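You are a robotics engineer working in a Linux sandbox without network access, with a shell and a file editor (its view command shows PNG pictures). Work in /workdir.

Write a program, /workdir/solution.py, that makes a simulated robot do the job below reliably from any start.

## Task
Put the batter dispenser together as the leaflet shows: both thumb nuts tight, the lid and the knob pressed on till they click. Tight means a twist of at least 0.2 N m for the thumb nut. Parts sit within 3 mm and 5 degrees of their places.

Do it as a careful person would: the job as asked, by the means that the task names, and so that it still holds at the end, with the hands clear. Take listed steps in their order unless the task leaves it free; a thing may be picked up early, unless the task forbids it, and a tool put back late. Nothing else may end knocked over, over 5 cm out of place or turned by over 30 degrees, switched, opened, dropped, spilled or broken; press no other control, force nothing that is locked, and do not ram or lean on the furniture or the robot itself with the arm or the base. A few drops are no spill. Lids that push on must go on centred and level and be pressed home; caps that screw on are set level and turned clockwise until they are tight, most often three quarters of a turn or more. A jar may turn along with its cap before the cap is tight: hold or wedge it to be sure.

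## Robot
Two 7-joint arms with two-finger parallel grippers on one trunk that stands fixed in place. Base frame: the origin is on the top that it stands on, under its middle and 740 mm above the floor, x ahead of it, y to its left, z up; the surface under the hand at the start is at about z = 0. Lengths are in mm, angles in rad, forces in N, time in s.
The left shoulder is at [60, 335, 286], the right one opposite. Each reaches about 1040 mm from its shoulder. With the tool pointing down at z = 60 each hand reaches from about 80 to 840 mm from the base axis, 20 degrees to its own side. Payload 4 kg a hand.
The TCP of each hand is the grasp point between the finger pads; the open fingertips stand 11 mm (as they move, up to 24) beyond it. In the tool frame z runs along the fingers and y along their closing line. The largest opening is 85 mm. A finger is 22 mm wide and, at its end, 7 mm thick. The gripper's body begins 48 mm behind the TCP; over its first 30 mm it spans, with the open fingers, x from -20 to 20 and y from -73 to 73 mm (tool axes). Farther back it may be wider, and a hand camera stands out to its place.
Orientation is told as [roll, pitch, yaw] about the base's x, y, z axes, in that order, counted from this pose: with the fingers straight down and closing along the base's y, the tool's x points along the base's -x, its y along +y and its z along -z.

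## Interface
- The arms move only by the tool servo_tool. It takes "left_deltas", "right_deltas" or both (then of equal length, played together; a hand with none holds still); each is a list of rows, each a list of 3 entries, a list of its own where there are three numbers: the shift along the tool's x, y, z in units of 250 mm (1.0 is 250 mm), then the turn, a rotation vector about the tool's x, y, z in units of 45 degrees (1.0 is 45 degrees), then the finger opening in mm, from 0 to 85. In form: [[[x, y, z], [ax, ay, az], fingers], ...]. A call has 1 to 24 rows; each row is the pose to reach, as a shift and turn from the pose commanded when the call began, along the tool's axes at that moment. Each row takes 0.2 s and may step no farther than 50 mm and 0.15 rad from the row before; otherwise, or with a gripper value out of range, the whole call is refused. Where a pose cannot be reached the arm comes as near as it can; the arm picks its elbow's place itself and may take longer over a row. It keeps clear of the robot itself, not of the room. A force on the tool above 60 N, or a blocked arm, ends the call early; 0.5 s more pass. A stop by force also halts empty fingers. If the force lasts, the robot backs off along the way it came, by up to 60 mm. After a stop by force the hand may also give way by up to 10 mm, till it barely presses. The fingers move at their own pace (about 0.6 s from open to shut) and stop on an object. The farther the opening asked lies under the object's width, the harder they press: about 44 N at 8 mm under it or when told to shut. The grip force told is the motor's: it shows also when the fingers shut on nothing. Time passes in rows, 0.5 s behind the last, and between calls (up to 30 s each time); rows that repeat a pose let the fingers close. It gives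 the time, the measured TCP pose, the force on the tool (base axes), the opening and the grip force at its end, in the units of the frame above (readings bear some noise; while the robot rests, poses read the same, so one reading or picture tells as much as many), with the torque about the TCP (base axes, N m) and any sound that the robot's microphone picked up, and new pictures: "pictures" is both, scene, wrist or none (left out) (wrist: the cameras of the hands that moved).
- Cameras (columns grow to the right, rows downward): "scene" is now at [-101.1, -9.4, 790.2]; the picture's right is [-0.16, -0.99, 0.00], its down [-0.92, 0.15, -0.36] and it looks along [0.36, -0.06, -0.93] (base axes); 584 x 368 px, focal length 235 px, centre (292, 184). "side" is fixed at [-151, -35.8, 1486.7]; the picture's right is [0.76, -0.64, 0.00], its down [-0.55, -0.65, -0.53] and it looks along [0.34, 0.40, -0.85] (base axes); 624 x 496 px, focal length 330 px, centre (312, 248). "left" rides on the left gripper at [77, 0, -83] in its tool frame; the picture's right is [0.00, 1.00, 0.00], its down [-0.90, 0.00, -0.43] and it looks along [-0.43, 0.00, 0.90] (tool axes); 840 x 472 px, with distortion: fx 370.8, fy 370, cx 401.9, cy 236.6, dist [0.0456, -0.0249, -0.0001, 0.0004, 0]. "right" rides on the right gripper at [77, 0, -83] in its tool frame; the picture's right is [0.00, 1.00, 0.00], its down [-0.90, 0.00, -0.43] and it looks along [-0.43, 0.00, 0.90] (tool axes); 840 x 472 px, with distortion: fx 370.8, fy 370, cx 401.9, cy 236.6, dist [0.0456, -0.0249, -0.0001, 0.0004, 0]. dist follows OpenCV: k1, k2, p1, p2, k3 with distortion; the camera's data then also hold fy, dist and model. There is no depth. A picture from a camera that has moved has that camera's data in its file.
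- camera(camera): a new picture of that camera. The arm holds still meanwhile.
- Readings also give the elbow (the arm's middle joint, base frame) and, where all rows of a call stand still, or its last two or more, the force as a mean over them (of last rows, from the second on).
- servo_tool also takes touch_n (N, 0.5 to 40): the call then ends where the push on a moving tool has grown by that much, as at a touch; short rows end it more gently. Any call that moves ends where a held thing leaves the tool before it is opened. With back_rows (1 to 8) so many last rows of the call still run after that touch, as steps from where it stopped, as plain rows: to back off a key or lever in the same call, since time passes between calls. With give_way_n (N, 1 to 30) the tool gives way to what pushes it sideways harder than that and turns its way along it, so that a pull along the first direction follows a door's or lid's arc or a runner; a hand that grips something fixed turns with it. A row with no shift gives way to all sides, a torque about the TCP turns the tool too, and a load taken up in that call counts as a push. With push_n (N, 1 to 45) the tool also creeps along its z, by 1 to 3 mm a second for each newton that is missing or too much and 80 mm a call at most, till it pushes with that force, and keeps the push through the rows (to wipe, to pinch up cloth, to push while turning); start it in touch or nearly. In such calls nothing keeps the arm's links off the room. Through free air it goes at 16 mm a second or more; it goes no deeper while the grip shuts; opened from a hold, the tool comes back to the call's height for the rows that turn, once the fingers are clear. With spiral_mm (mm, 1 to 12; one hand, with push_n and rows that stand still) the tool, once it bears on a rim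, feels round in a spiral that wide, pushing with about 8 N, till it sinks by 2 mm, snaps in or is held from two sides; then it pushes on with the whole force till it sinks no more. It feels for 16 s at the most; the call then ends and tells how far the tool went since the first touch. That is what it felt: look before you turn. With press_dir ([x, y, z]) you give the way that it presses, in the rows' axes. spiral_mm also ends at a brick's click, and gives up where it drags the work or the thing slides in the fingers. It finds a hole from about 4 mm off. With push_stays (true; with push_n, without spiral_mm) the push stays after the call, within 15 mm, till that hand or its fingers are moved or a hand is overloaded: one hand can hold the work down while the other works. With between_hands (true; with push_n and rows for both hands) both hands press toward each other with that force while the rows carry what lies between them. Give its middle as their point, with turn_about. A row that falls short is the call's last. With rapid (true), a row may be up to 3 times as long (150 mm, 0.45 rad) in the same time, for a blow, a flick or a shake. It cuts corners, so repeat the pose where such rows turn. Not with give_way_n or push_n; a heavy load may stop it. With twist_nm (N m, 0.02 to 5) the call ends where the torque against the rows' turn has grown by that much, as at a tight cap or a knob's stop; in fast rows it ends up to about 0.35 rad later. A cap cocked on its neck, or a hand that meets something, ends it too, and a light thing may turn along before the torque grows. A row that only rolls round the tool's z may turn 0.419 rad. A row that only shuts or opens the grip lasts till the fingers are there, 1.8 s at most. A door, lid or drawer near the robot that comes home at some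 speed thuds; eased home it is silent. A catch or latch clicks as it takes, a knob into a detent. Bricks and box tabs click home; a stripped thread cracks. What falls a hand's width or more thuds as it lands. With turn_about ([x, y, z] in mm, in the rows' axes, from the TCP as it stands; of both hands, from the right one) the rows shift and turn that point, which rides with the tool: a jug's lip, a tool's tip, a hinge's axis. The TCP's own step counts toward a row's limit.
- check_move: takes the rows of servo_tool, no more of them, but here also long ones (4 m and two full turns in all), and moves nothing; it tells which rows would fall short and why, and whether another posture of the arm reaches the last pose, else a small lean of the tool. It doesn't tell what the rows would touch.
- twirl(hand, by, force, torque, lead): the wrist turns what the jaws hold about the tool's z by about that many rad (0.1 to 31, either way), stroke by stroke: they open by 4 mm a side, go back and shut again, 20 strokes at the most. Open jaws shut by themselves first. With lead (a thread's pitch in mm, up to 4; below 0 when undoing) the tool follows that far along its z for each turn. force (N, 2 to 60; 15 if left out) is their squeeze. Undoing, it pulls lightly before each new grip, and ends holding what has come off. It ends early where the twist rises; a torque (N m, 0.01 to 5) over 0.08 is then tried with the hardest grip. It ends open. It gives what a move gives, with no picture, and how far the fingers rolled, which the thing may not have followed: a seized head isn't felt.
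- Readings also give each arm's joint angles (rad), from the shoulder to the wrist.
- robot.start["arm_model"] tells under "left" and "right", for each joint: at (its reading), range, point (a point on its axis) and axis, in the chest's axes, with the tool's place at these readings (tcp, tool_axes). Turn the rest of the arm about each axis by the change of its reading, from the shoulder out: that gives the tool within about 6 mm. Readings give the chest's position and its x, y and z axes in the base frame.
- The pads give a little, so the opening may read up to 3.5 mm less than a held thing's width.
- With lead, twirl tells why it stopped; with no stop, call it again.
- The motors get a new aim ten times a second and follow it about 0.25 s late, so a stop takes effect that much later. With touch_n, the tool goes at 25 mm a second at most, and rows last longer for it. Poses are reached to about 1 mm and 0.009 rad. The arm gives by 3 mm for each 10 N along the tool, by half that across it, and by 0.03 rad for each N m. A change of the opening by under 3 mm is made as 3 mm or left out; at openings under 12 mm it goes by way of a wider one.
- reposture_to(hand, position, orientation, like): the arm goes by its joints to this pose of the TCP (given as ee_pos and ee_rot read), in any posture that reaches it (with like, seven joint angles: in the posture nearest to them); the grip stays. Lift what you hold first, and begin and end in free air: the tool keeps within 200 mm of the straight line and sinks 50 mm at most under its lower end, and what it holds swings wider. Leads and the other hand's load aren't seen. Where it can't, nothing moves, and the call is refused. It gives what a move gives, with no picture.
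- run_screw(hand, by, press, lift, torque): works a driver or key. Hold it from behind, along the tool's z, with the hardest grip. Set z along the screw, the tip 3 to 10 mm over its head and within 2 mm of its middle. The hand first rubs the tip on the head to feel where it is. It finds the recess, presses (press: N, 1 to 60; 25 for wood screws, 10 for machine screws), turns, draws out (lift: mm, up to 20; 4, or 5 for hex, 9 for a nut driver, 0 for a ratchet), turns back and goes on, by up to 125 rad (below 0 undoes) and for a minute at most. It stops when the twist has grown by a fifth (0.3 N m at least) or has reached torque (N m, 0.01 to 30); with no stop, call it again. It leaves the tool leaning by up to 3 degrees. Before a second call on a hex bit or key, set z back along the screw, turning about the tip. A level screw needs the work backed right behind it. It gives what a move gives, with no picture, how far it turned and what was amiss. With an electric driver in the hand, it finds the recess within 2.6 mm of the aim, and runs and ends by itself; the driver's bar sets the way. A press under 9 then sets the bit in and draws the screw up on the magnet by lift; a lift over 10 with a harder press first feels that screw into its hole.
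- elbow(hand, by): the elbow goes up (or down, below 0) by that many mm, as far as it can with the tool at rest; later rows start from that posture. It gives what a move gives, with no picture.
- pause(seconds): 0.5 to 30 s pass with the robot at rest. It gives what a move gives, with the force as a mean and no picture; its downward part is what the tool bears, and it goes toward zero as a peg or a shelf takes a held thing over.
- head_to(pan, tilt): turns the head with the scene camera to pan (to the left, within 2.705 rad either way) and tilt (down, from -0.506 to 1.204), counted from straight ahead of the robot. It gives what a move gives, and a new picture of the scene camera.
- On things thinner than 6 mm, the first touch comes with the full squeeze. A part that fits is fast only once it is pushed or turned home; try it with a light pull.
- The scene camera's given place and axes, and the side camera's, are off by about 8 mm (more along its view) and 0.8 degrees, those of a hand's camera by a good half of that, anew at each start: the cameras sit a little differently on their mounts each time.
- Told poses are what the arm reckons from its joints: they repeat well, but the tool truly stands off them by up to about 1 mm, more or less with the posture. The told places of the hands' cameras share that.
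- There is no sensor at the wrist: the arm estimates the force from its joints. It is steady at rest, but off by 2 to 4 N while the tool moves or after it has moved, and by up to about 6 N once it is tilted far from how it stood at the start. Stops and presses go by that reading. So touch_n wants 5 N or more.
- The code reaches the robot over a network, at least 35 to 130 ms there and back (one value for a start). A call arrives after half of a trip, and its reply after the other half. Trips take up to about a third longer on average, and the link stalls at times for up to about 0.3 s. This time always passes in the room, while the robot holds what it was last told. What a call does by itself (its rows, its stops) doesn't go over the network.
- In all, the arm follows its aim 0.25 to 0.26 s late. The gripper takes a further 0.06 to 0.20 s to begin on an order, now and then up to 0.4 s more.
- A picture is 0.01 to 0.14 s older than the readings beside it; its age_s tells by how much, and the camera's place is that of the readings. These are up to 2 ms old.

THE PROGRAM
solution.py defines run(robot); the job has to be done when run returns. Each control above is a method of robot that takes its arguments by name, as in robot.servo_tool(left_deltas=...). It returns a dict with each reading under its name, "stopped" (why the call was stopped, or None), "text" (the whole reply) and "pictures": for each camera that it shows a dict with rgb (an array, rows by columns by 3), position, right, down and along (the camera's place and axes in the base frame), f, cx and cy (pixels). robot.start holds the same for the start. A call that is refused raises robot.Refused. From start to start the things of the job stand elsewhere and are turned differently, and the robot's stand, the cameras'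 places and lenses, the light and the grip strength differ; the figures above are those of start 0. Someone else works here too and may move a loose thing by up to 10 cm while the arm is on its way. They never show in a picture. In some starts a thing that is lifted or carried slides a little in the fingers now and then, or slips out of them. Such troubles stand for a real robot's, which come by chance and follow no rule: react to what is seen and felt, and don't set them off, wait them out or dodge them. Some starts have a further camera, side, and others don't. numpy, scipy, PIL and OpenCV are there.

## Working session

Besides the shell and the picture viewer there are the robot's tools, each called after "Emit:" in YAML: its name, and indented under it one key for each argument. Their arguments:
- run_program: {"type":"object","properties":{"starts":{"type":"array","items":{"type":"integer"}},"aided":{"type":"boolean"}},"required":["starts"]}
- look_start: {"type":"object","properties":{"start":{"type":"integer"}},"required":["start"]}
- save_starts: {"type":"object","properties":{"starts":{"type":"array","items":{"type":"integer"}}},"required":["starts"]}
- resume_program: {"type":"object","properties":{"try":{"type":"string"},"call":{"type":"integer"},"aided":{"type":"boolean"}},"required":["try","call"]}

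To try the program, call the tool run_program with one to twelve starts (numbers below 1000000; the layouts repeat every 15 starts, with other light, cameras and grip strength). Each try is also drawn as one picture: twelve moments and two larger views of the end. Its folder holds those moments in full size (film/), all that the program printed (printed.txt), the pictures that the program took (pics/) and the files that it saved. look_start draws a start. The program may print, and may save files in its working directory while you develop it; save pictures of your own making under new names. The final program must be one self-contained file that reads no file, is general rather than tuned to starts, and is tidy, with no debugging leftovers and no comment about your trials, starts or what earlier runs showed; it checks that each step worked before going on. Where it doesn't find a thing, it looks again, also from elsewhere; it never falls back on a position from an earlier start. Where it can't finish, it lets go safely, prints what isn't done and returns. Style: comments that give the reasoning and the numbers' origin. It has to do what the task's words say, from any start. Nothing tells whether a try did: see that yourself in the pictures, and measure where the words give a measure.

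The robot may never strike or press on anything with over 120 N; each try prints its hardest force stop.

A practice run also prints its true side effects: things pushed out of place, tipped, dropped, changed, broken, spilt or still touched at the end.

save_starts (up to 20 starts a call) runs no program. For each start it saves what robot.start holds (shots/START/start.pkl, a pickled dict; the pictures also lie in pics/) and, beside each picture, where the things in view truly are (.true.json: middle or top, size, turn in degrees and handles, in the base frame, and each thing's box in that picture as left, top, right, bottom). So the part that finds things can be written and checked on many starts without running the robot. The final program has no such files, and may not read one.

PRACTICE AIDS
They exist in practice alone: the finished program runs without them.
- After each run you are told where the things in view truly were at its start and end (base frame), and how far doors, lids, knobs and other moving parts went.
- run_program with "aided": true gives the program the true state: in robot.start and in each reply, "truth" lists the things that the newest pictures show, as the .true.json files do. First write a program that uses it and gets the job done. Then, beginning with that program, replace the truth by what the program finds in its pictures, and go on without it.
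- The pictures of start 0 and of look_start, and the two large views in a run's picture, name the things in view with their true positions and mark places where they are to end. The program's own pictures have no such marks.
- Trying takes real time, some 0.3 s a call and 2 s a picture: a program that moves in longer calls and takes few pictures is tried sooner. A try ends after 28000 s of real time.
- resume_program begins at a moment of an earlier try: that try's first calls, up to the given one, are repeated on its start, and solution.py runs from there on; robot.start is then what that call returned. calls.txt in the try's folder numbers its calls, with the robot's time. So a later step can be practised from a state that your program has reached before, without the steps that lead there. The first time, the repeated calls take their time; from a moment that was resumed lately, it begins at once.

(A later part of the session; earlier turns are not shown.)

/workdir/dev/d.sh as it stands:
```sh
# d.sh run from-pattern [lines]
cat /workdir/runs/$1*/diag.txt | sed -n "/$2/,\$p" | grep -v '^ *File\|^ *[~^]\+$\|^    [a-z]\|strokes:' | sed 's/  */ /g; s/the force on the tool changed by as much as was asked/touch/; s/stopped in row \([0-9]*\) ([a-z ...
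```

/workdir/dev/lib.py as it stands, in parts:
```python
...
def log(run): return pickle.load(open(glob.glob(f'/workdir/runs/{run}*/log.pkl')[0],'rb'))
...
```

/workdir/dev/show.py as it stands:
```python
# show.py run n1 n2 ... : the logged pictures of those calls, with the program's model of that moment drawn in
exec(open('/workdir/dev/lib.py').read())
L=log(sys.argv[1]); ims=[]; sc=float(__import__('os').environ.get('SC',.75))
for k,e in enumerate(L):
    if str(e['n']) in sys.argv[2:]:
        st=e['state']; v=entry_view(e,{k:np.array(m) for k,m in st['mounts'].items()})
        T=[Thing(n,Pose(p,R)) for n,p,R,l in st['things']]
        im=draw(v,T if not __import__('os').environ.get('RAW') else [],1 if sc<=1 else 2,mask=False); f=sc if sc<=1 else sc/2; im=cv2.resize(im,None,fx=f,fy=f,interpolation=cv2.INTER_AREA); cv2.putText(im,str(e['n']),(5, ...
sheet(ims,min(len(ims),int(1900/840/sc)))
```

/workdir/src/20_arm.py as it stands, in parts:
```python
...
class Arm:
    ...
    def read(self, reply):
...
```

```bash
cd /workdir; sh dev/d.sh 014_start1 "== step 0" 75
```

```text
== step 0 tray call 40 t 84 real 51
 mount left [3.79 -0.04 3.54] [5 -0.9 0.2]
 [69] confirm tray x2 sup 0.64/0.65 moved [1.3 -0.1 0.3] [0 0 -0.2] at [556.3 283.8 0.3] err [-0.7 0.8 0.3]
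 [70] confirm tray x1 sup 0.57/0.64 moved [0.3 -0.3 0 ] [0 0 0.1] at [556.6 283.5 0.3] err [-0.4 0.5 0.3]
 [76] take tray x1 sup 0.48 moved [0.3 0.5 -0.1] [0 0 -0.1] at [557.1 283 0.3] err [-0.9 0 0.3]
 [76] took tray left lean 0 gap 58.1
 [82] check_load tray x1 sup 0.50/0.51 moved [0 0 -0] [0 0.1 0 ] at [470.7 142.2 110.1] err [-0.4 0.2 0.1]
 [82] sight_base stand x2 sup 0.51 moved [0.2 -0.5 0.1] [0 0 0.1] at [425.3 161.1 0.1] err [-1.7 1.1 -0.6]
 [85] check_load tray x1 sup 0.47/0.48 moved [0 0 -0.1] [0 0 0] at [425.9 160.9 23.6] err [-1.1 -0.1 -0.4]
 [85] sight_base stand x3 sup 0.47 moved [0.2 -0.1 0 ] [0 0 -0.1] at [425.6 161 0 ] err [-1.4 1 -0.7]
 [91] NOTE r2: touch | z 42.3 F [-1.0, -1.0, -0.5] gap 58.1
 [91] set in, over seat by [0.1 -0.1 0.5]
 [95] confirm tray x2 sup 0.66/0.61 moved [0.4 0.8 0.8] [0 0 -0] at [426 161.8 16.5] err [-1 0.8 0.5]
== step 1 grid call 95 t 201 real 103
 [101] confirm grid x2 sup 0.69/0.71 moved [1.3 -0.1 -0.1] [0 0 0.1] at [716.5 329 -0.1] err [-1.5 1 -0.1]
 [102] confirm grid x1 sup 0.79/0.81 moved [0 0.3 0 ] [0 0 0] at [716.5 329.3 -0.1] err [-1.5 1.3 -0.1]
 [108] take grid x1 sup 0.77 moved [0.2 0 0 ] [0 0 0.7] at [716.8 330.3 -0.2] err [-1.2 1.3 -0.2]
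 [108] took grid left lean 0 gap 18.7
 [111] NOTE heard: thud | z 205.9 F [-2.3, -1.9, -0.3] gap 0.0
 [111] NOTE stopped (left hand): the held thing left the tool | z 205.9 F [-2.3, -1.9, -0.3] gap 0.0
 [111] set_in raised Slipped: it left the fingers
== step 1 grid call 113 t 230 real 118
 [117] find grid 0.78 [651 219 0] 0 
 [122] confirm grid x2 sup 0.68/0.67 moved [0.1 -1.1 -0.2] [0 0 -0] at [650.6 217.6 -0.2] err [-1.4 0.6 -0.2]
 [123] confirm grid x1 sup 0.74/0.78 moved [-0.4 -0.2 0 ] [0 0 -0.1] at [650.2 217.4 -0.3] err [-1.8 0.4 -0.3]
 [129] take grid x1 sup 0.62 moved [-0.6 0.1 0.1] [0 0 0.6] at [649.3 217.4 -0.8] err [-1.6 0.4 -0.8]
 [129] took grid left lean 0 gap 18.7
 [135] check_load grid x1 sup 0.69/0.77 moved [-0.1 -0.1 0.4] [0 0 -0] at [370 253.3 109.8] err [-1 0.3 -0.2]
 [135] sight_base tray x2 sup 0.69 moved [-0.4 -0.2 0.3] [0 0 0.1] at [425.6 161.6 16 ] err [-1.4 0.6 0 ]
 [138] check_load grid x1 sup 0.72/0.77 moved [-0.1 0.1 0.3] [0 0 0] at [426.1 161.4 39.6] err [0 0.4 -0.4]
 [138] sight_base tray x3 sup 0.70 moved [-0.1 0.1 0.3] [0 0 -0.1] at [425.5 161.7 16 ] err [-1.5 0.7 0 ]
 [144] set in, over seat by [-0.3 0.8 0.2]
 [148] confirm grid x2 sup 0.63/0.64 moved [0.2 -0.2 0.4] [0 0 -0.1] at [425.8 161.6 20.1] err [-1.2 1.6 0.1]
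== step 2 bridge call 148 t 296 real 156
 [154] confirm bridge x2 sup 0.59/0.61 moved [1 -1.1 -0.3] [0 0 0] at [579.1 443.4 13.7] err [-0.9 -0.6 -0.3]
 [155] confirm bridge x1 sup 0.61/0.75 moved [-0.2 -0.1 -0.8] [-0.3 0.5 -0.1] at [578.9 443.3 12.9] tilt 0.6 err [-1.1 -0.6 -1.1]
 [159] take bridge x1 sup 0.68 moved [0.2 0.5 0.1] [0 0 0] at [579.5 442.8 13.2] tilt 0.7 err [-1.5 -0.2 -0.8]
 [159] took bridge left lean 0 gap 53.8
 [165] check_load bridge x1 sup 0.69/0.72 moved [0 -0.1 0.3] [0 0 -0] at [511.2 97.1 109.4] err [-0.8 0.2 -0.6] truetilt 1
 [165] sight_base stand x2 sup 0.52 moved [-0.5 0.5 -0.1] [0 0 -0.1] at [425.1 161.5 -0.1] err [-1.9 1.5 -0.8]
 [168] check_load bridge x1 sup 0.68/0.72 moved [0 0 -0] [0 0.1 0 ] at [424.8 162.2 99.2] tilt 0.6 err [-1.1 0.1 -0.8] truetilt 1
 [168] sight_base stand x3 sup 0.52 moved [0 -0.1 0 ] [0 0 0] at [425 161.4 0 ] err [-2 1.4 -0.7]
 [174] set in, over seat by [-0.2 -0.4 -0.4]
 [178] confirm bridge x2 sup 0.60/0.61 moved [0.2 0.1 -0.2] [0 0 0] at [425.2 161.5 77.8] err [-0.8 0.5 -0.2]
== step 3 nut call 178 t 342 real 185
 [182] confirm nut x2 sup 0.56/0.57 moved [-1 0.2 0.2] [0 0 0] at [511.6 98.1 0.2] err [-1.4 1.1 0.2]
 [183] confirm nut x1 sup 0.56/0.57 moved [0.4 -0.3 0 ] [0 0 0] at [512 97.8 0.2] err [-1 0.8 0.2]
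 [189] take nut x1 sup 0.41 moved [0.6 0.5 0 ] [0 0 0] at [510.6 97.6 -0.6] err [-2.4 1.6 -0.6] truetilt 1
 [189] took nut left lean 0 gap 24.2
 [192] check_load nut x1 sup 0.55/0.57 moved [0 0 0.1] [0 0 0] at [518.3 254.6 149.7] err [-1.7 0.6 -1.3] truetilt 1
 [192] sight_base bridge x2 sup 0.65 moved [-0.4 0.1 -0.1] [0 0 -0.1] at [424.8 161.6 77.9] err [-1.2 0.6 -0.1]
 [195] check_load nut x1 sup 0.56/0.60 moved [0 0 0.1] [0 0.1 0 ] at [485.4 216.9 99.8] err [-1.7 0.9 -1.2] truetilt 1
 [195] sight_base bridge x3 sup 0.68 moved [0 -0.1 -0.1] [0 0 -0] at [424.8 161.5 77.9] err [-1.2 0.5 -0.1]
 [200] NOTE r5: touch | z 121.6 F [-0.4, -1.0, 0.7] gap 24.2
 [200] set in, over seat by [0.5 0.1 6.7]
 [201] NOTE fingers rolled: 16.232 | z 118.1 F [-1.3, 0.3, -1.6] gap 35.9
 [202] NOTE fingers rolled: 15.708 | z 114.6 F [-1.2, -1.1, -1.7] gap 35.9
 [203] NOTE fingers rolled: 5.812 | z 113.4 F [-1.3, -1.2, -1.1] gap 35.9
 [203] NOTE stopped: the twist at the wrist rose to the torque asked for | z 113.4 F [-1.3, -1.2, -1.1] gap 35.9
 [207] confirm nut x2 sup 0.54/0.53 moved [0.6 -0.8 0.1] [0 0 0] at [485.7 216.3 86.1] err [-1.3 0.3 0.1]
== step 4 nut call 207 t 562 real 311
 [213] confirm nut x2 sup 0.58/0.57 moved [0.3 -1.3 0.4] [0 0 0] at [818 324.3 0.4] err [-1 0.3 0.4]
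 [214] confirm nut x1 sup 0.62/0.63 moved [0.6 -0.4 0 ] [0 0 0] at [818.6 323.8 0.4] err [-0.4 -0.2 0.4]
 [220] take nut x1 sup 0.40 moved [0.2 0.3 0 ] [0 0 0] at [818.4 323.4 0 ] err [-1.6 0.3 0 ]
 [220] took nut left lean 11 gap 24.6
 [232] confirm nut x2 sup 0.55/0.58 moved [0.2 -0.5 -0.1] [0 0 0] at [584.2 204.8 -0.1] err [-0.8 0.8 -0.1]
 [233] confirm nut x1 sup 0.53/0.57 moved [0.1 -0.5 0 ] [0 0 0] at [584.3 204.4 -0.1] err [-0.7 0.4 -0.1]
 [239] take nut x1 sup 0.48 moved [0.1 0.5 0 ] [0 0 0] at [583.9 203.2 -0.3] err [-2.1 0.3 -0.3] truetilt 1
 [239] took nut left lean 0 gap 26.1
 [242] check_load nut x1 sup 0.52/0.55 moved [0 0.1 -0.1] [0 0 -0] at [328.2 76.2 119.4] err [-1.9 1.2 -0.6] truetilt 1
 [242] sight_base bridge x2 sup 0.58 moved [0.4 0.9 -0.2] [0 0 0.1] at [425.3 162.5 77.8] err [-0.7 1.5 -0.2]
 [245] check_load nut x1 sup 0.51/0.54 moved [0 0 0] [0 0 0] at [365.1 106.9 99.4] err [-1.8 1 -0.6] truetilt 1
 [245] sight_base bridge x3 sup 0.62 moved [0 0 -0.2] [0 0 0] at [425.2 162.4 77.8] err [-0.8 1.4 -0.2]
 [250] NOTE r5: touch | z 121.7 F [-0.9, 0.0, -0.1] gap 25.7
 [250] set in, over seat by [0.6 0.1 6.7]
```

```bash
cd /workdir && sh dev/d.sh 015_start10 "== step 3" 120
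```

```text
== step 3 nut call 145 t 280 real 136
 [151] confirm nut x2 sup 0.54/0.53 moved [-1 0 0.7] [0 0 0] at [446.7 92.2 0.7] err [0.7 0.2 0.7]
 [152] confirm nut x1 sup 0.55/0.56 moved [0.4 0.7 0 ] [0 0 0] at [447.1 92.9 0.7] err [1.1 0.9 0.7]
 [159] take nut x1 sup 0.40 moved [-0.7 0.2 0 ] [0 0 0] at [447.4 93.2 1.4] err [1.4 1.2 1.4]
 [159] took nut right lean 0 gap 24.0
 [165] check_load nut x1 sup 0.49/0.62 moved [-0.3 0 -0.1] [0 3.3 0 ] at [357.6 -212.4 109.3] tilt 3.6 err [1.1 0.3 1.3] truetilt 1
 [165] sight_base bridge x2 sup 0.72 moved [-0.4 0 -0.3] [0 0 -0] at [375.9 -230.7 77.7] err [-0.1 0.3 -0.3]
 [165] set_in raised Trouble: the nut has swivelled in the fingers
 [170] NOTE r21: touch | z 30.6 F [-0.9, -0.6, 3.4] gap 24.0
== step 3 nut call 172 t 326 real 160
 [175] confirm nut x2 sup 0.57/0.56 moved [-1.5 -0.4 0.3] [0 0 0] at [483.5 -218.7 0.3] err [0.5 0.3 0.3]
 [176] confirm nut x1 sup 0.55/0.57 moved [0.2 0.2 0 ] [0 0 0] at [483.7 -218.5 0.3] err [0.7 0.5 0.3]
 [182] take nut x1 sup 0.49 moved [1.4 0.1 0 ] [0 0 0] at [483.1 -218.4 -0.6] err [0.1 -0.5 -0.6]
 [182] took nut right lean 0 gap 24.0
 [185] check_load nut x1 sup 0.59/0.60 moved [0 0 0] [0 0.1 0 ] at [344.3 -115 149 ] err [-0.7 0 -1 ]
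 [185] sight_base bridge x2 sup 0.71 moved [0.2 -0.2 -0.4] [0 0 0] at [376.2 -230.9 77.6] err [0.2 0.1 -0.4]
 [188] check_load nut x1 sup 0.59/0.61 moved [0 0 0] [0 0.1 0 ] at [378.9 -148.8 99.8] err [-0.1 0.2 -1.2]
 [188] sight_base bridge x3 sup 0.72 moved [0 0 -0.4] [0 0 -0] at [376.1 -230.8 77.6] err [0.1 0.2 -0.4]
 [193] NOTE r5: touch | z 121.8 F [0.1, 0.1, 2.1] gap 24.0
 [193] set in, over seat by [-0.1 -0.7 6.9]
 [194] NOTE fingers rolled: 16.406 | z 118.8 F [0.4, -0.5, -1.0] gap 36.0
 [195] NOTE fingers rolled: 15.708 | z 116.4 F [-1.8, 0.8, 0.1] gap 36.0
 [196] NOTE fingers rolled: 5.847 | z 116.0 F [-0.9, 0.5, 1.0] gap 36.0
 [196] NOTE stopped: the twist at the wrist rose to the torque asked for | z 116.0 F [-0.9, 0.5, 1.0] gap 36.0
 [200] confirm nut x2 sup 0.50/0.51 moved [-0.2 0.1 0 ] [0 0 0] at [379.2 -148.8 86 ] err [0.2 0.2 0 ]
== step 4 nut call 200 t 542 real 279
 [206] confirm nut x2 sup 0.56/0.55 moved [-1.1 -0.1 0.2] [0 0 0] at [616 -28.6 0.2] err [0 0.4 0.2]
 [207] confirm nut x1 sup 0.54/0.56 moved [0 0.1 0 ] [0 0 0] at [616 -28.5 0.2] err [0 0.5 0.2]
 [213] take nut x1 sup 0.51 moved [0.6 0.1 0 ] [0 0 0] at [616 -27.8 0.6] err [0 0.2 0.6]
 [213] took nut right lean 0 gap 26.0
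 [219] check_load nut x1 sup 0.56/0.57 moved [0 0 -0] [0 0 0] at [356.5 -357 119 ] err [0.5 0 0 ] truetilt 1
 [219] sight_base bridge x2 sup 0.73 moved [0 0.8 -1 ] [0 0 -0] at [376.2 -230.1 77 ] err [0.2 -0.1 -1 ]
 [222] check_load nut x1 sup 0.56/0.60 moved [0 0 0] [0 0 -0] at [373.5 -311.9 98.9] tilt 0.6 err [0.4 0 -0.1]
 [222] sight_base bridge x3 sup 0.72 moved [0 0 -0.8] [0 0 0] at [376.2 -230.1 77.2] err [0.2 -0.1 -0.8]
 [227] NOTE r3: touch | z 122.7 F [-2.2, -0.1, 1.4] gap 26.0
 [227] set in, over seat by [0.4 -0.3 7.6]
 [228] NOTE fingers rolled: 16.755 | z 119.6 F [-0.3, -0.9, 1.9] gap 38.8
 [229] NOTE fingers rolled: 12.566 | z 116.8 F [-1.1, 1.5, 0.8] gap 38.8
 [230] NOTE fingers rolled: 8.308 | z 114.4 F [-1.5, 0.2, -0.7] gap 38.8
 [230] NOTE stopped: the twist at the wrist rose to the torque asked for | z 114.4 F [-1.5, 0.2, -0.7] gap 38.8
 [237] confirm nut x2 sup 0.55/0.55 moved [-0.4 -0.6 0.1] [0 0 0] at [372.6 -312.6 86.1] err [0.6 0.4 0.1]
== step 5 nozzle call 237 t 774 real 397
 [240] confirm nozzle x2 sup 0.56/0.36 moved [-0.9 -0.1 0.4] [0 0 0] at [491 -374.2 0.4] err [0 -0.2 0.4]
 [241] confirm nozzle x1 sup 0.58/0.61 moved [0.3 -0.2 0 ] [0 0 0] at [491.3 -374.4 0.4] err [0.3 -0.4 0.4]
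 [247] take nozzle x1 sup 0.43 moved [0.3 0.2 0 ] [0 0 0] at [491.3 -373.9 1.4] err [0.4 0.1 1.4]
 [247] took nozzle right lean 0 gap 27.2
 [250] check_load nozzle x1 sup 0.40/0.55 moved [0.8 -0.1 -1.6] [-0.1 0.5 0 ] at [351.8 -188.6 117.5] tilt 0.8 err [-0.4 0.1 -0.5]
 [250] sight_base bridge x2 sup 0.71 moved [0.2 -0.2 -0.7] [0 0 -0.1] at [376.4 -230.3 77.3] err [0.4 -0.3 -0.7]
 [253] check_load nozzle x1 sup 0.55/0.55 moved [0 0 -0] [0 0 -0] at [376.1 -229.3 91.2] err [0.1 -0.4 0.2]
 [253] sight_base bridge x3 sup 0.71 moved [-0.1 0 -0.6] [0 0 0] at [376.3 -230.2 77.4] err [0.3 -0.2 -0.6]
 [259] NOTE r9: touch | z 126.5 F [-0.5, 0.6, 1.8] gap 27.2
 [259] set in, over seat by [-0.4 0 -0.1]
 [263] confirm nozzle x2 sup 0.68/0.68 moved [0.5 0.3 -0.2] [0 0 0] at [376.9 -229.9 59.8] err [-0.1 0.1 -0.2]
== step 6 ring call 263 t 812 real 425
 [269] confirm ring x2 sup 0.88/0.88 moved [-0.3 -0.2 0.1] [0 0 0] at [547.2 149.7 0.1] err [0.2 -0.3 0.1]
 [270] confirm ring x1 sup 0.89/0.90 moved [0 -0.1 0 ] [0 0 0] at [547.2 149.6 0.1] err [0.2 -0.4 0.1]
 [276] take ring x1 sup 0.60 moved [0.4 0.1 -0.1] [0 0 0] at [546.8 149.8 -0.2] err [-0.2 -0.2 -0.2]
 [276] took ring right lean 0 gap 40.0
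 [282] check_load ring x1 sup 0.01/0.05 moved [0 0 0.3] [0 0 0] at [337.9 -285.1 135.5] err [-208.1 -434.1 135.5]
 [282] set_in raised Trouble: the ring doesn't sit in the fingers as it should
== step 6 ring call 289 t 861 real 447
 [293] confirm ring x2 sup 0.01/0.01 moved [2.2 4.5 0.1] [0 0 0] at [387.2 -388.8 0.1] err [-158.8 -537.8 0.1]
 [293] take raised Trouble: the ring isn't where it was
== step 6 ring call 295 t 869 real 451
 [298] find ring 0.0 None None 
 [298] find ring 0.0 None None stand
 [298] find ring 0.0 None None block
 [298] find ring 0.0 None None bridge
 [298] find ring 0.0 None None grid
 [314] find ring 0.0 None None 
 [314] find ring 0.0 None None stand
 [314] find ring 0.0 None None block
 [314] find ring 0.0 None None lid
 [314] find ring 0.0 None None bridge
 [314] find ring 0.0 None None grid
 [345] find ring 0.89 [547 150 0] 0 
 [351] confirm ring x2 sup 0.90/0.91 moved [-0.8 -0.3 -0.3] [0 0 0] at [546.5 149.3 -0.3] err [0.5 0.3 -0.3]
 [352] confirm ring x1 sup 0.88/0.89 moved [0.1 0 0 ] [0 0 0] at [546.6 149.2 -0.3] err [0.6 0.2 -0.3]
 [359] take ring x1 sup 0.67 moved [0.3 0.1 0 ] [0 0 0] at [546.5 148.7 -0.7] err [-0.6 -0.2 -0.7]
 [359] took ring right lean 0 gap 39.5
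 [365] check_load ring x1 sup 0.00/0.04 moved [0 0 0.2] [0 0 -0] at [337.4 -285.1 134.8] err [-208.6 -434.1 134.8]
 [365] set_in raised Trouble: the ring doesn't sit in the fingers as it should
== step 6 ring call 372 t 1017 real 519
 [376] confirm ring x2 sup 0.01/0.01 moved [0.1 5 -0.1] [0 0 0] at [385.1 -388.3 -0.1] err [-160.9 -537.3 -0.1]
 [376] take raised Trouble: the ring isn't where it was
== step 6 ring call 378 t 1024 real 524
 [381] find ring 0.0 None None 
 [381] find ring 0.0 None None stand
 [381] find ring 0.0 None None block
 [381] find ring 0.0 None None bridge
 [381] find ring 0.0 None None grid
 [397] find ring 0.0 None None 
 [397] find ring 0.0 None None stand
 [397] find ring 0.0 None None block
 [397] find ring 0.0 None None lid
 [397] find ring 0.0 None None bridge
 [397] find ring 0.0 None None grid
 [429] find ring 0.89 [547 149 0] 0 
 [435] confirm ring x2 sup 0.89/0.89 moved [-0.7 -0.1 0 ] [0 0 0] at [546.6 149 0 ] err [0.6 0 0 ]
 [436] confirm ring x1 sup 0.89/0.90 moved [-0.1 0 0 ] [0 0 0] at [546.4 149 0 ] err [0.4 0 0 ]
 [444] take ring x1 sup 0.70 moved [0 0.2 -0.1] [0 0 0] at [546.7 148.6 0 ] err [-0.3 -0.5 0 ]
 [444] took ring right lean 0 gap 40.0
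 [450] check_load ring x1 sup 0.63/0.82 moved [1.8 0 -4.9] [0 -2.2 0 ] at [335.7 -285.7 130.3] tilt 2.0 err [-2.2 -0.6 -2.7]
 [450] sight_base nozzle x2 sup 0.70 moved [-0.1 0 0 ] [0 0 0] at [376.8 -229.9 60 ] err [-0.2 0.1 0 ]
 [453] check_load ring x1 sup 0.17/0.50 moved [-1 0.2 -15.8] [0.2 -4.5 0.1] at [377.9 -229.5 110.2] tilt 4.3 err [0.2 0.6 2.1] truetilt 16
 [453] sight_base nozzle x3 sup 0.69 moved [0 0 -0] [0 0 0] at [376.8 -229.9 60 ] err [-0.2 0.1 0 ]
 [459] set in, over seat by [0.6 0.1 -3 ]
 [468] confirm ring x2 sup 0.82/0.82 moved [-0.6 -0.2 -0.1] [0 0 0] at [376.2 -230.1 95.9] err [0.2 -0.1 -0.1]
== step 7 hopper call 468 t 1184 real 603
 [473] confirm hopper x2 sup 0.71/0.71 moved [0.2 0 0 ] [0 0 0] at [314.8 -460.6 0 ] err [-0.2 0.4 0 ]
 [474] confirm hopper x1 sup 0.60/0.60 moved [-0.2 0 0 ] [0 0 0] at [314.6 -460.6 0 ] err [-0.4 0.4 0 ]
 [481] take hopper x1 sup 0.42 moved [-0.5 1 -0.1] [0 0 0] at [314.3 -461.5 0.8] err [0.2 -0.7 0.8]
 [481] took hopper right lean 0 gap 5.5
 [487] check_load hopper x1 sup 0.52/0.62 moved [0.2 0.1 -1.2] [0.6 0.1 0 ] at [318.5 -197.5 133.6] err [0.4 -0.2 -0.4] truetilt 1
 [487] sight_base nozzle x2 sup 0.70 moved [0.4 0.3 0.2] [0 0 0] at [377.1 -229.7 60.2] err [0.1 0.3 0.2]
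 [490] check_load hopper x1 sup 0.58/0.59 moved [0 0 -0] [0 -0.1 0 ] at [377.3 -228.3 125.9] err [0.1 0.5 -0.1]
 [490] sight_base nozzle x3 sup 0.70 moved [0 0 0.2] [0 0 0] at [377.1 -229.7 60.2] err [0.1 0.3 0.2]
 [496] set in, over seat by [0.4 0.1 -0.2]
 [500] confirm hopper x2 sup 0.59/0.60 moved [-0.1 -0.8 -0.3] [0 0 0] at [377 -230.4 103.7] err [0 -0.4 -0.3]
== step 8 strainer call 500 t 1231 real 634
```

```bash
cd /workdir && sh dev/d.sh 015_start10 "== step 8" 60 | grep -v " find "; echo; sh dev/d.sh 014_start1 "== step 5" 16
```

```text
== step 8 strainer call 500 t 1231 real 634
 [503] confirm strainer x2 sup 0.72/0.73 moved [-0.2 0.7 -0.3] [0 0 0] at [457.2 -540.3 -0.3] err [0.2 -0.3 -0.3]
 [504] confirm strainer x1 sup 0.71/0.72 moved [-0.3 -0.2 0 ] [0 0 0] at [456.9 -540.5 -0.4] err [-0.1 -0.5 -0.4]
 [511] take strainer x1 sup 0.76 moved [1 0.1 0 ] [0 0 0] at [457 -540 -0.6] err [0 0 -0.6]
 [511] took strainer right lean 0 gap 18.0
 [512] set_in raised Trouble: the hand has no room to set the strainer in
 [516] NOTE r21: touch | z 36.6 F [-0.6, -1.3, 1.9] gap 18.0
== step 8 strainer call 518 t 1260 real 650
 [521] confirm strainer x2 sup 0.66/0.68 moved [0.4 -0.2 -0.1] [0 0 0] at [410.4 -418.5 -0.1] err [0.4 -0.5 -0.1]
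 [522] confirm strainer x1 sup 0.67/0.71 moved [-0.4 0.1 -0.1] [0 0 0] at [410.1 -418.4 -0.1] err [0.1 -0.4 -0.1]
 [526] take strainer x1 sup 0.63 moved [-0.4 0.2 -0.1] [0 0 0] at [410.2 -418.8 0.1] err [-0.7 0.2 0.1]
 [526] took strainer right lean 0 gap 18.0
 [527] set_in raised Trouble: the hand has no room to set the strainer in
 [530] NOTE r21: touch | z 37.1 F [-1.2, 0.8, 1.4] gap 18.0
== step 8 strainer call 532 t 1282 real 663
 [535] confirm strainer x2 sup 0.67/0.68 moved [0.2 0.1 -0.1] [0 0 0] at [410.2 -418.1 -0.1] err [0.2 -0.1 -0.1]
 [536] confirm strainer x1 sup 0.69/0.72 moved [-0.1 -0.3 -0.1] [0 0 0] at [410 -418.4 -0.1] err [0 -0.4 -0.1]
 [541] take strainer x1 sup 0.73 moved [0.3 0.2 0 ] [0 0 0] at [409.9 -418.2 -0.2] err [-0.1 -0.3 -0.2]
 [541] took strainer right lean 0 gap 18.0
 [542] set_in raised Trouble: the hand has no room to set the strainer in
 [545] NOTE r21: touch | z 36.7 F [-0.6, 0.4, 2.2] gap 18.0
== step 8 strainer call 547 t 1306 real 677
 [550] confirm strainer x2 sup 0.72/0.73 moved [-0.3 -0.1 -0.4] [0 0 0] at [409.7 -418.4 -0.4] err [-0.3 -0.4 -0.4]
 [551] confirm strainer x1 sup 0.70/0.71 moved [-0.4 -0.1 0 ] [0 0 0] at [409.4 -418.5 -0.5] err [-0.6 -0.5 -0.5]
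 [557] take strainer x1 sup 0.60 moved [-0.3 0.1 -0.1] [0 0 0] at [409.4 -419 0.5] err [-0.6 0.1 0.5]
 [557] took strainer right lean 0 gap 18.0
 [563] check_load strainer x1 sup 0.72/0.73 moved [0.1 0 -0.5] [0 0 0] at [317.8 -197 218.5] err [-0.1 0 -0.5]
 [563] sight_base hopper x2 sup 0.62 moved [-0.1 0.1 0 ] [0 0 0] at [377 -230.3 104 ] err [0 -0.3 0 ]
 [566] check_load strainer x1 sup 0.74/0.75 moved [0 0 -0.1] [0 0.1 0 ] at [376.4 -229.6 208.8] err [-0.7 0.5 -0.2]
 [566] sight_base hopper x3 sup 0.61 moved [0 0 -0.1] [0 0 0] at [377 -230.3 103.9] err [0 -0.3 -0.1]
 [572] NOTE r17: touch | z 191.3 F [-0.6, -0.1, 1.6] gap 17.5
 [572] set in, over seat by [-0.1 -0.2 -0.4]
 [576] confirm strainer x2 sup 0.51/0.52 moved [0.6 0.5 -0.8] [0 0 0] at [377.5 -229.8 153.2] err [0.5 0.2 -0.8]
== step 9 rod call 576 t 1350 real 708
 [580] confirm rod x2 sup 0.75/0.75 moved [-1.1 -0.4 1.8] [0 0 0] at [577.1 -388 1.8] err [0.1 0 1.8]
 [581] confirm rod x1 sup 0.75/0.75 moved [-0.1 0 0 ] [0 0 0] at [577 -387.9 1.8] err [0 0.1 1.8]
 [587] take rod x1 sup 0.63 moved [0 0 -0] [0 0 0] at [577.5 -388.6 2.3] err [0.4 -0.3 2.3]
 [587] took rod right lean 0 gap 6.8
 [593] check_load rod x1 sup 0.25/0.41 moved [-4.4 0.7 -3.6] [0.7 6.1 0 ] at [364.8 -187.9 216.1] tilt 6.4 err [4.9 1.1 13.6] truetilt 1
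 [593] sight_base hopper x2 sup 0.39 moved [0 0 -0.3] [0 0 0] at [377 -230.4 103.7] err [90 -115.4 112.7] truetilt 65
 [596] check_load rod x1 sup 0.41/0.83 moved [6.9 -0.3 -13.4] [-0.3 -7.1 0 ] at [361.4 -233.5 174.2] tilt 7.0 err [-1 0.3 -0.4] truetilt 6
 [596] sight_base hopper x3 sup 0.31 moved [0 0 -0.3] [0 0 0] at [377 -230.4 103.7] err [90 -116.4 113.7] truetilt 65
 [596] set_in raised Shifted: the hopper isn't where it was
== step 9 rod call 615 t 1427 real 752
 mount left [-1.78 0.05 4.69] [1 3 -9.9]
 [631] confirm rod x2 sup 0.23/0.21 moved [-7.2 -4.7 0 ] [0 0 0] at [252.8 -248 0 ] err [-21.2 -6 58 ] truetilt 81
 [631] take raised Trouble: the rod isn't where it was
== step 9 rod call 633 t 1481 real 773
== step 9 rod call 637 t 1500 real 792
== step 9 rod call 639 t 1510 real 803
== step 9 rod call 641 t 1521 real 813
== step 9 rod call 643 t 1532 real 825
== step 9 rod call 645 t 1543 real 836
Traceback (most recent call last):

== step 5 nozzle call 257 t 828 real 459
 [263] confirm nozzle x2 sup 0.62/0.63 moved [-0.3 0.4 -0.1] [0 0 0] at [164.9 -259.7 -0.1] err [-0.1 0.3 -0.1]
 [264] confirm nozzle x1 sup 0.62/0.63 moved [0.2 -0.1 0 ] [0 0 0] at [165.1 -259.7 -0.2] err [0.1 0.3 -0.2]
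 [270] take nozzle x1 sup 0.51 moved [-0.1 0.6 0 ] [0 0 0] at [165 -259.8 -0.1] err [-0.1 1.1 -0.1]
 [270] took nozzle left lean 11 gap 28.1
 [272] NOTE stopped (left hand): the held thing left the tool | z 143.4 F [0.6, -1.9, 1.3] gap 0.0
 [272] set_in raised Slipped: it left the fingers
 [273] NOTE heard: thud | z 137.0 F [-1.4, -1.8, -1.1] gap 30.0
== step 5 nozzle call 274 t 852 real 471
 [276] find nozzle 0.0 None None 
 [276] find nozzle 0.0 None None block
 [282] find nozzle 0.0 None None 
 [282] find nozzle 0.0 None None block
 [282] find nozzle 0.31 [106 6 16] 56 lid
 [315] find nozzle 0.0 None None 
 [315] find nozzle 0.0 None None stand
```

View /workdir/runs/015_start10/film.png

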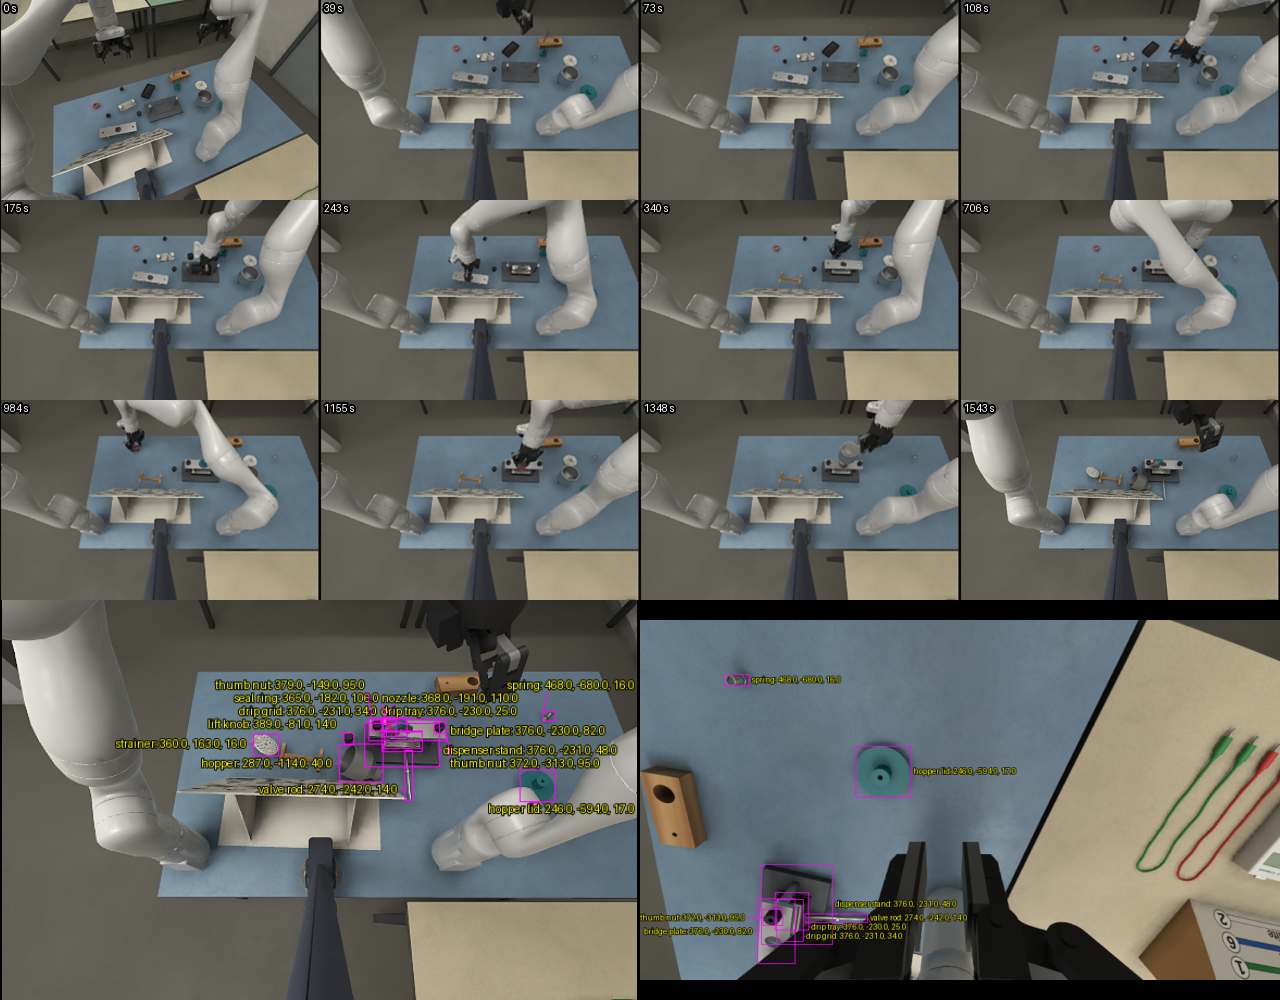

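```bash
cd /workdir && RAW=1 python dev/show.py 015_start10 587 592 593 276 444 450 && python - <<'EOF'
exec(open('/workdir/dev/lib.py').read())
L=log('015_start10')
for e in L:
    if e['n'] in (276,281,282,359,444,449,450,453,587,592,593,596):
        r=e['read']; T=[t for t in e['truth'] if t['name'] in('valve rod','seal ring') and (t['name']=='valve rod')==(e['n']>500)]
        print(e['n'],r['right_ee_pos'],r['right_finger_gap'],r['right_grip_force'],[(t['centre'],t['tilt'],t['size'] if 'size' in t else '') for t in T])
EOF
sed -n 585,594p runs/015_start10/calls.txt
```

```text
276 [546.9, 150.1, 24.2] 40.0 0.9 [([547.0, 150.0, 4.0], 0, [42.0, 42.0, 8.0])]
281 [318.4, -197.1, 159.9] 39.2 0.1 [([546.0, 149.0, 4.0], 0, [42.0, 42.0, 8.0])]
282 [338.2, -284.8, 159.7] 39.2 0.0 [([546.0, 149.0, 4.0], 0, [42.0, 42.0, 8.0])]
359 [546.4, 149.1, 23.7] 39.5 1.0 [([547.0, 149.0, 4.0], 0, [42.0, 42.0, 8.0])]
444 [546.5, 148.6, 24.6] 40.0 1.3 [([547.0, 149.0, 4.0], 0, [42.0, 42.0, 8.0])]
449 [318.4, -196.4, 160.4] 40.0 1.2 [([318.0, -196.0, 138.0], 1, [42.0, 42.0, 8.0])]
450 [337.4, -285.1, 159.8] 40.0 1.3 [([338.0, -285.0, 137.0], 0, [42.0, 42.0, 8.0])]
453 [377.8, -229.2, 155.5] 39.2 0.0 [([378.0, -230.0, 112.0], 16, [42.0, 42.0, 8.0])]
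587 [577.3, -388.1, 138.3] 6.8 36.2 [([577.0, -388.0, 72.0], 0, [16.0, 16.0, 144.0])]
592 [372.2, -277.6, 354.7] 6.8 35.4 [([372.0, -278.0, 274.0], 0, [16.0, 16.0, 144.0])]
593 [352.1, -189.4, 355.3] 6.8 35.7 [([352.0, -190.0, 274.0], 1, [16.0, 16.0, 144.0])]
596 [379.4, -229.8, 326.8] 6.8 35.8 [([371.0, -232.0, 246.0], 6, [16.0, 16.0, 144.0])]
585 1364.0 s servo_tool
586 1365.2 s servo_tool
587 1366.3 s servo_tool
588 1368.3 s servo_tool
589 1370.0 s reposture_to
590 1372.2 s reposture_to
591 1373.1 s reposture_to
592 1374.1 s servo_tool
593 1375.8 s servo_tool
594 1377.1 s servo_tool
```

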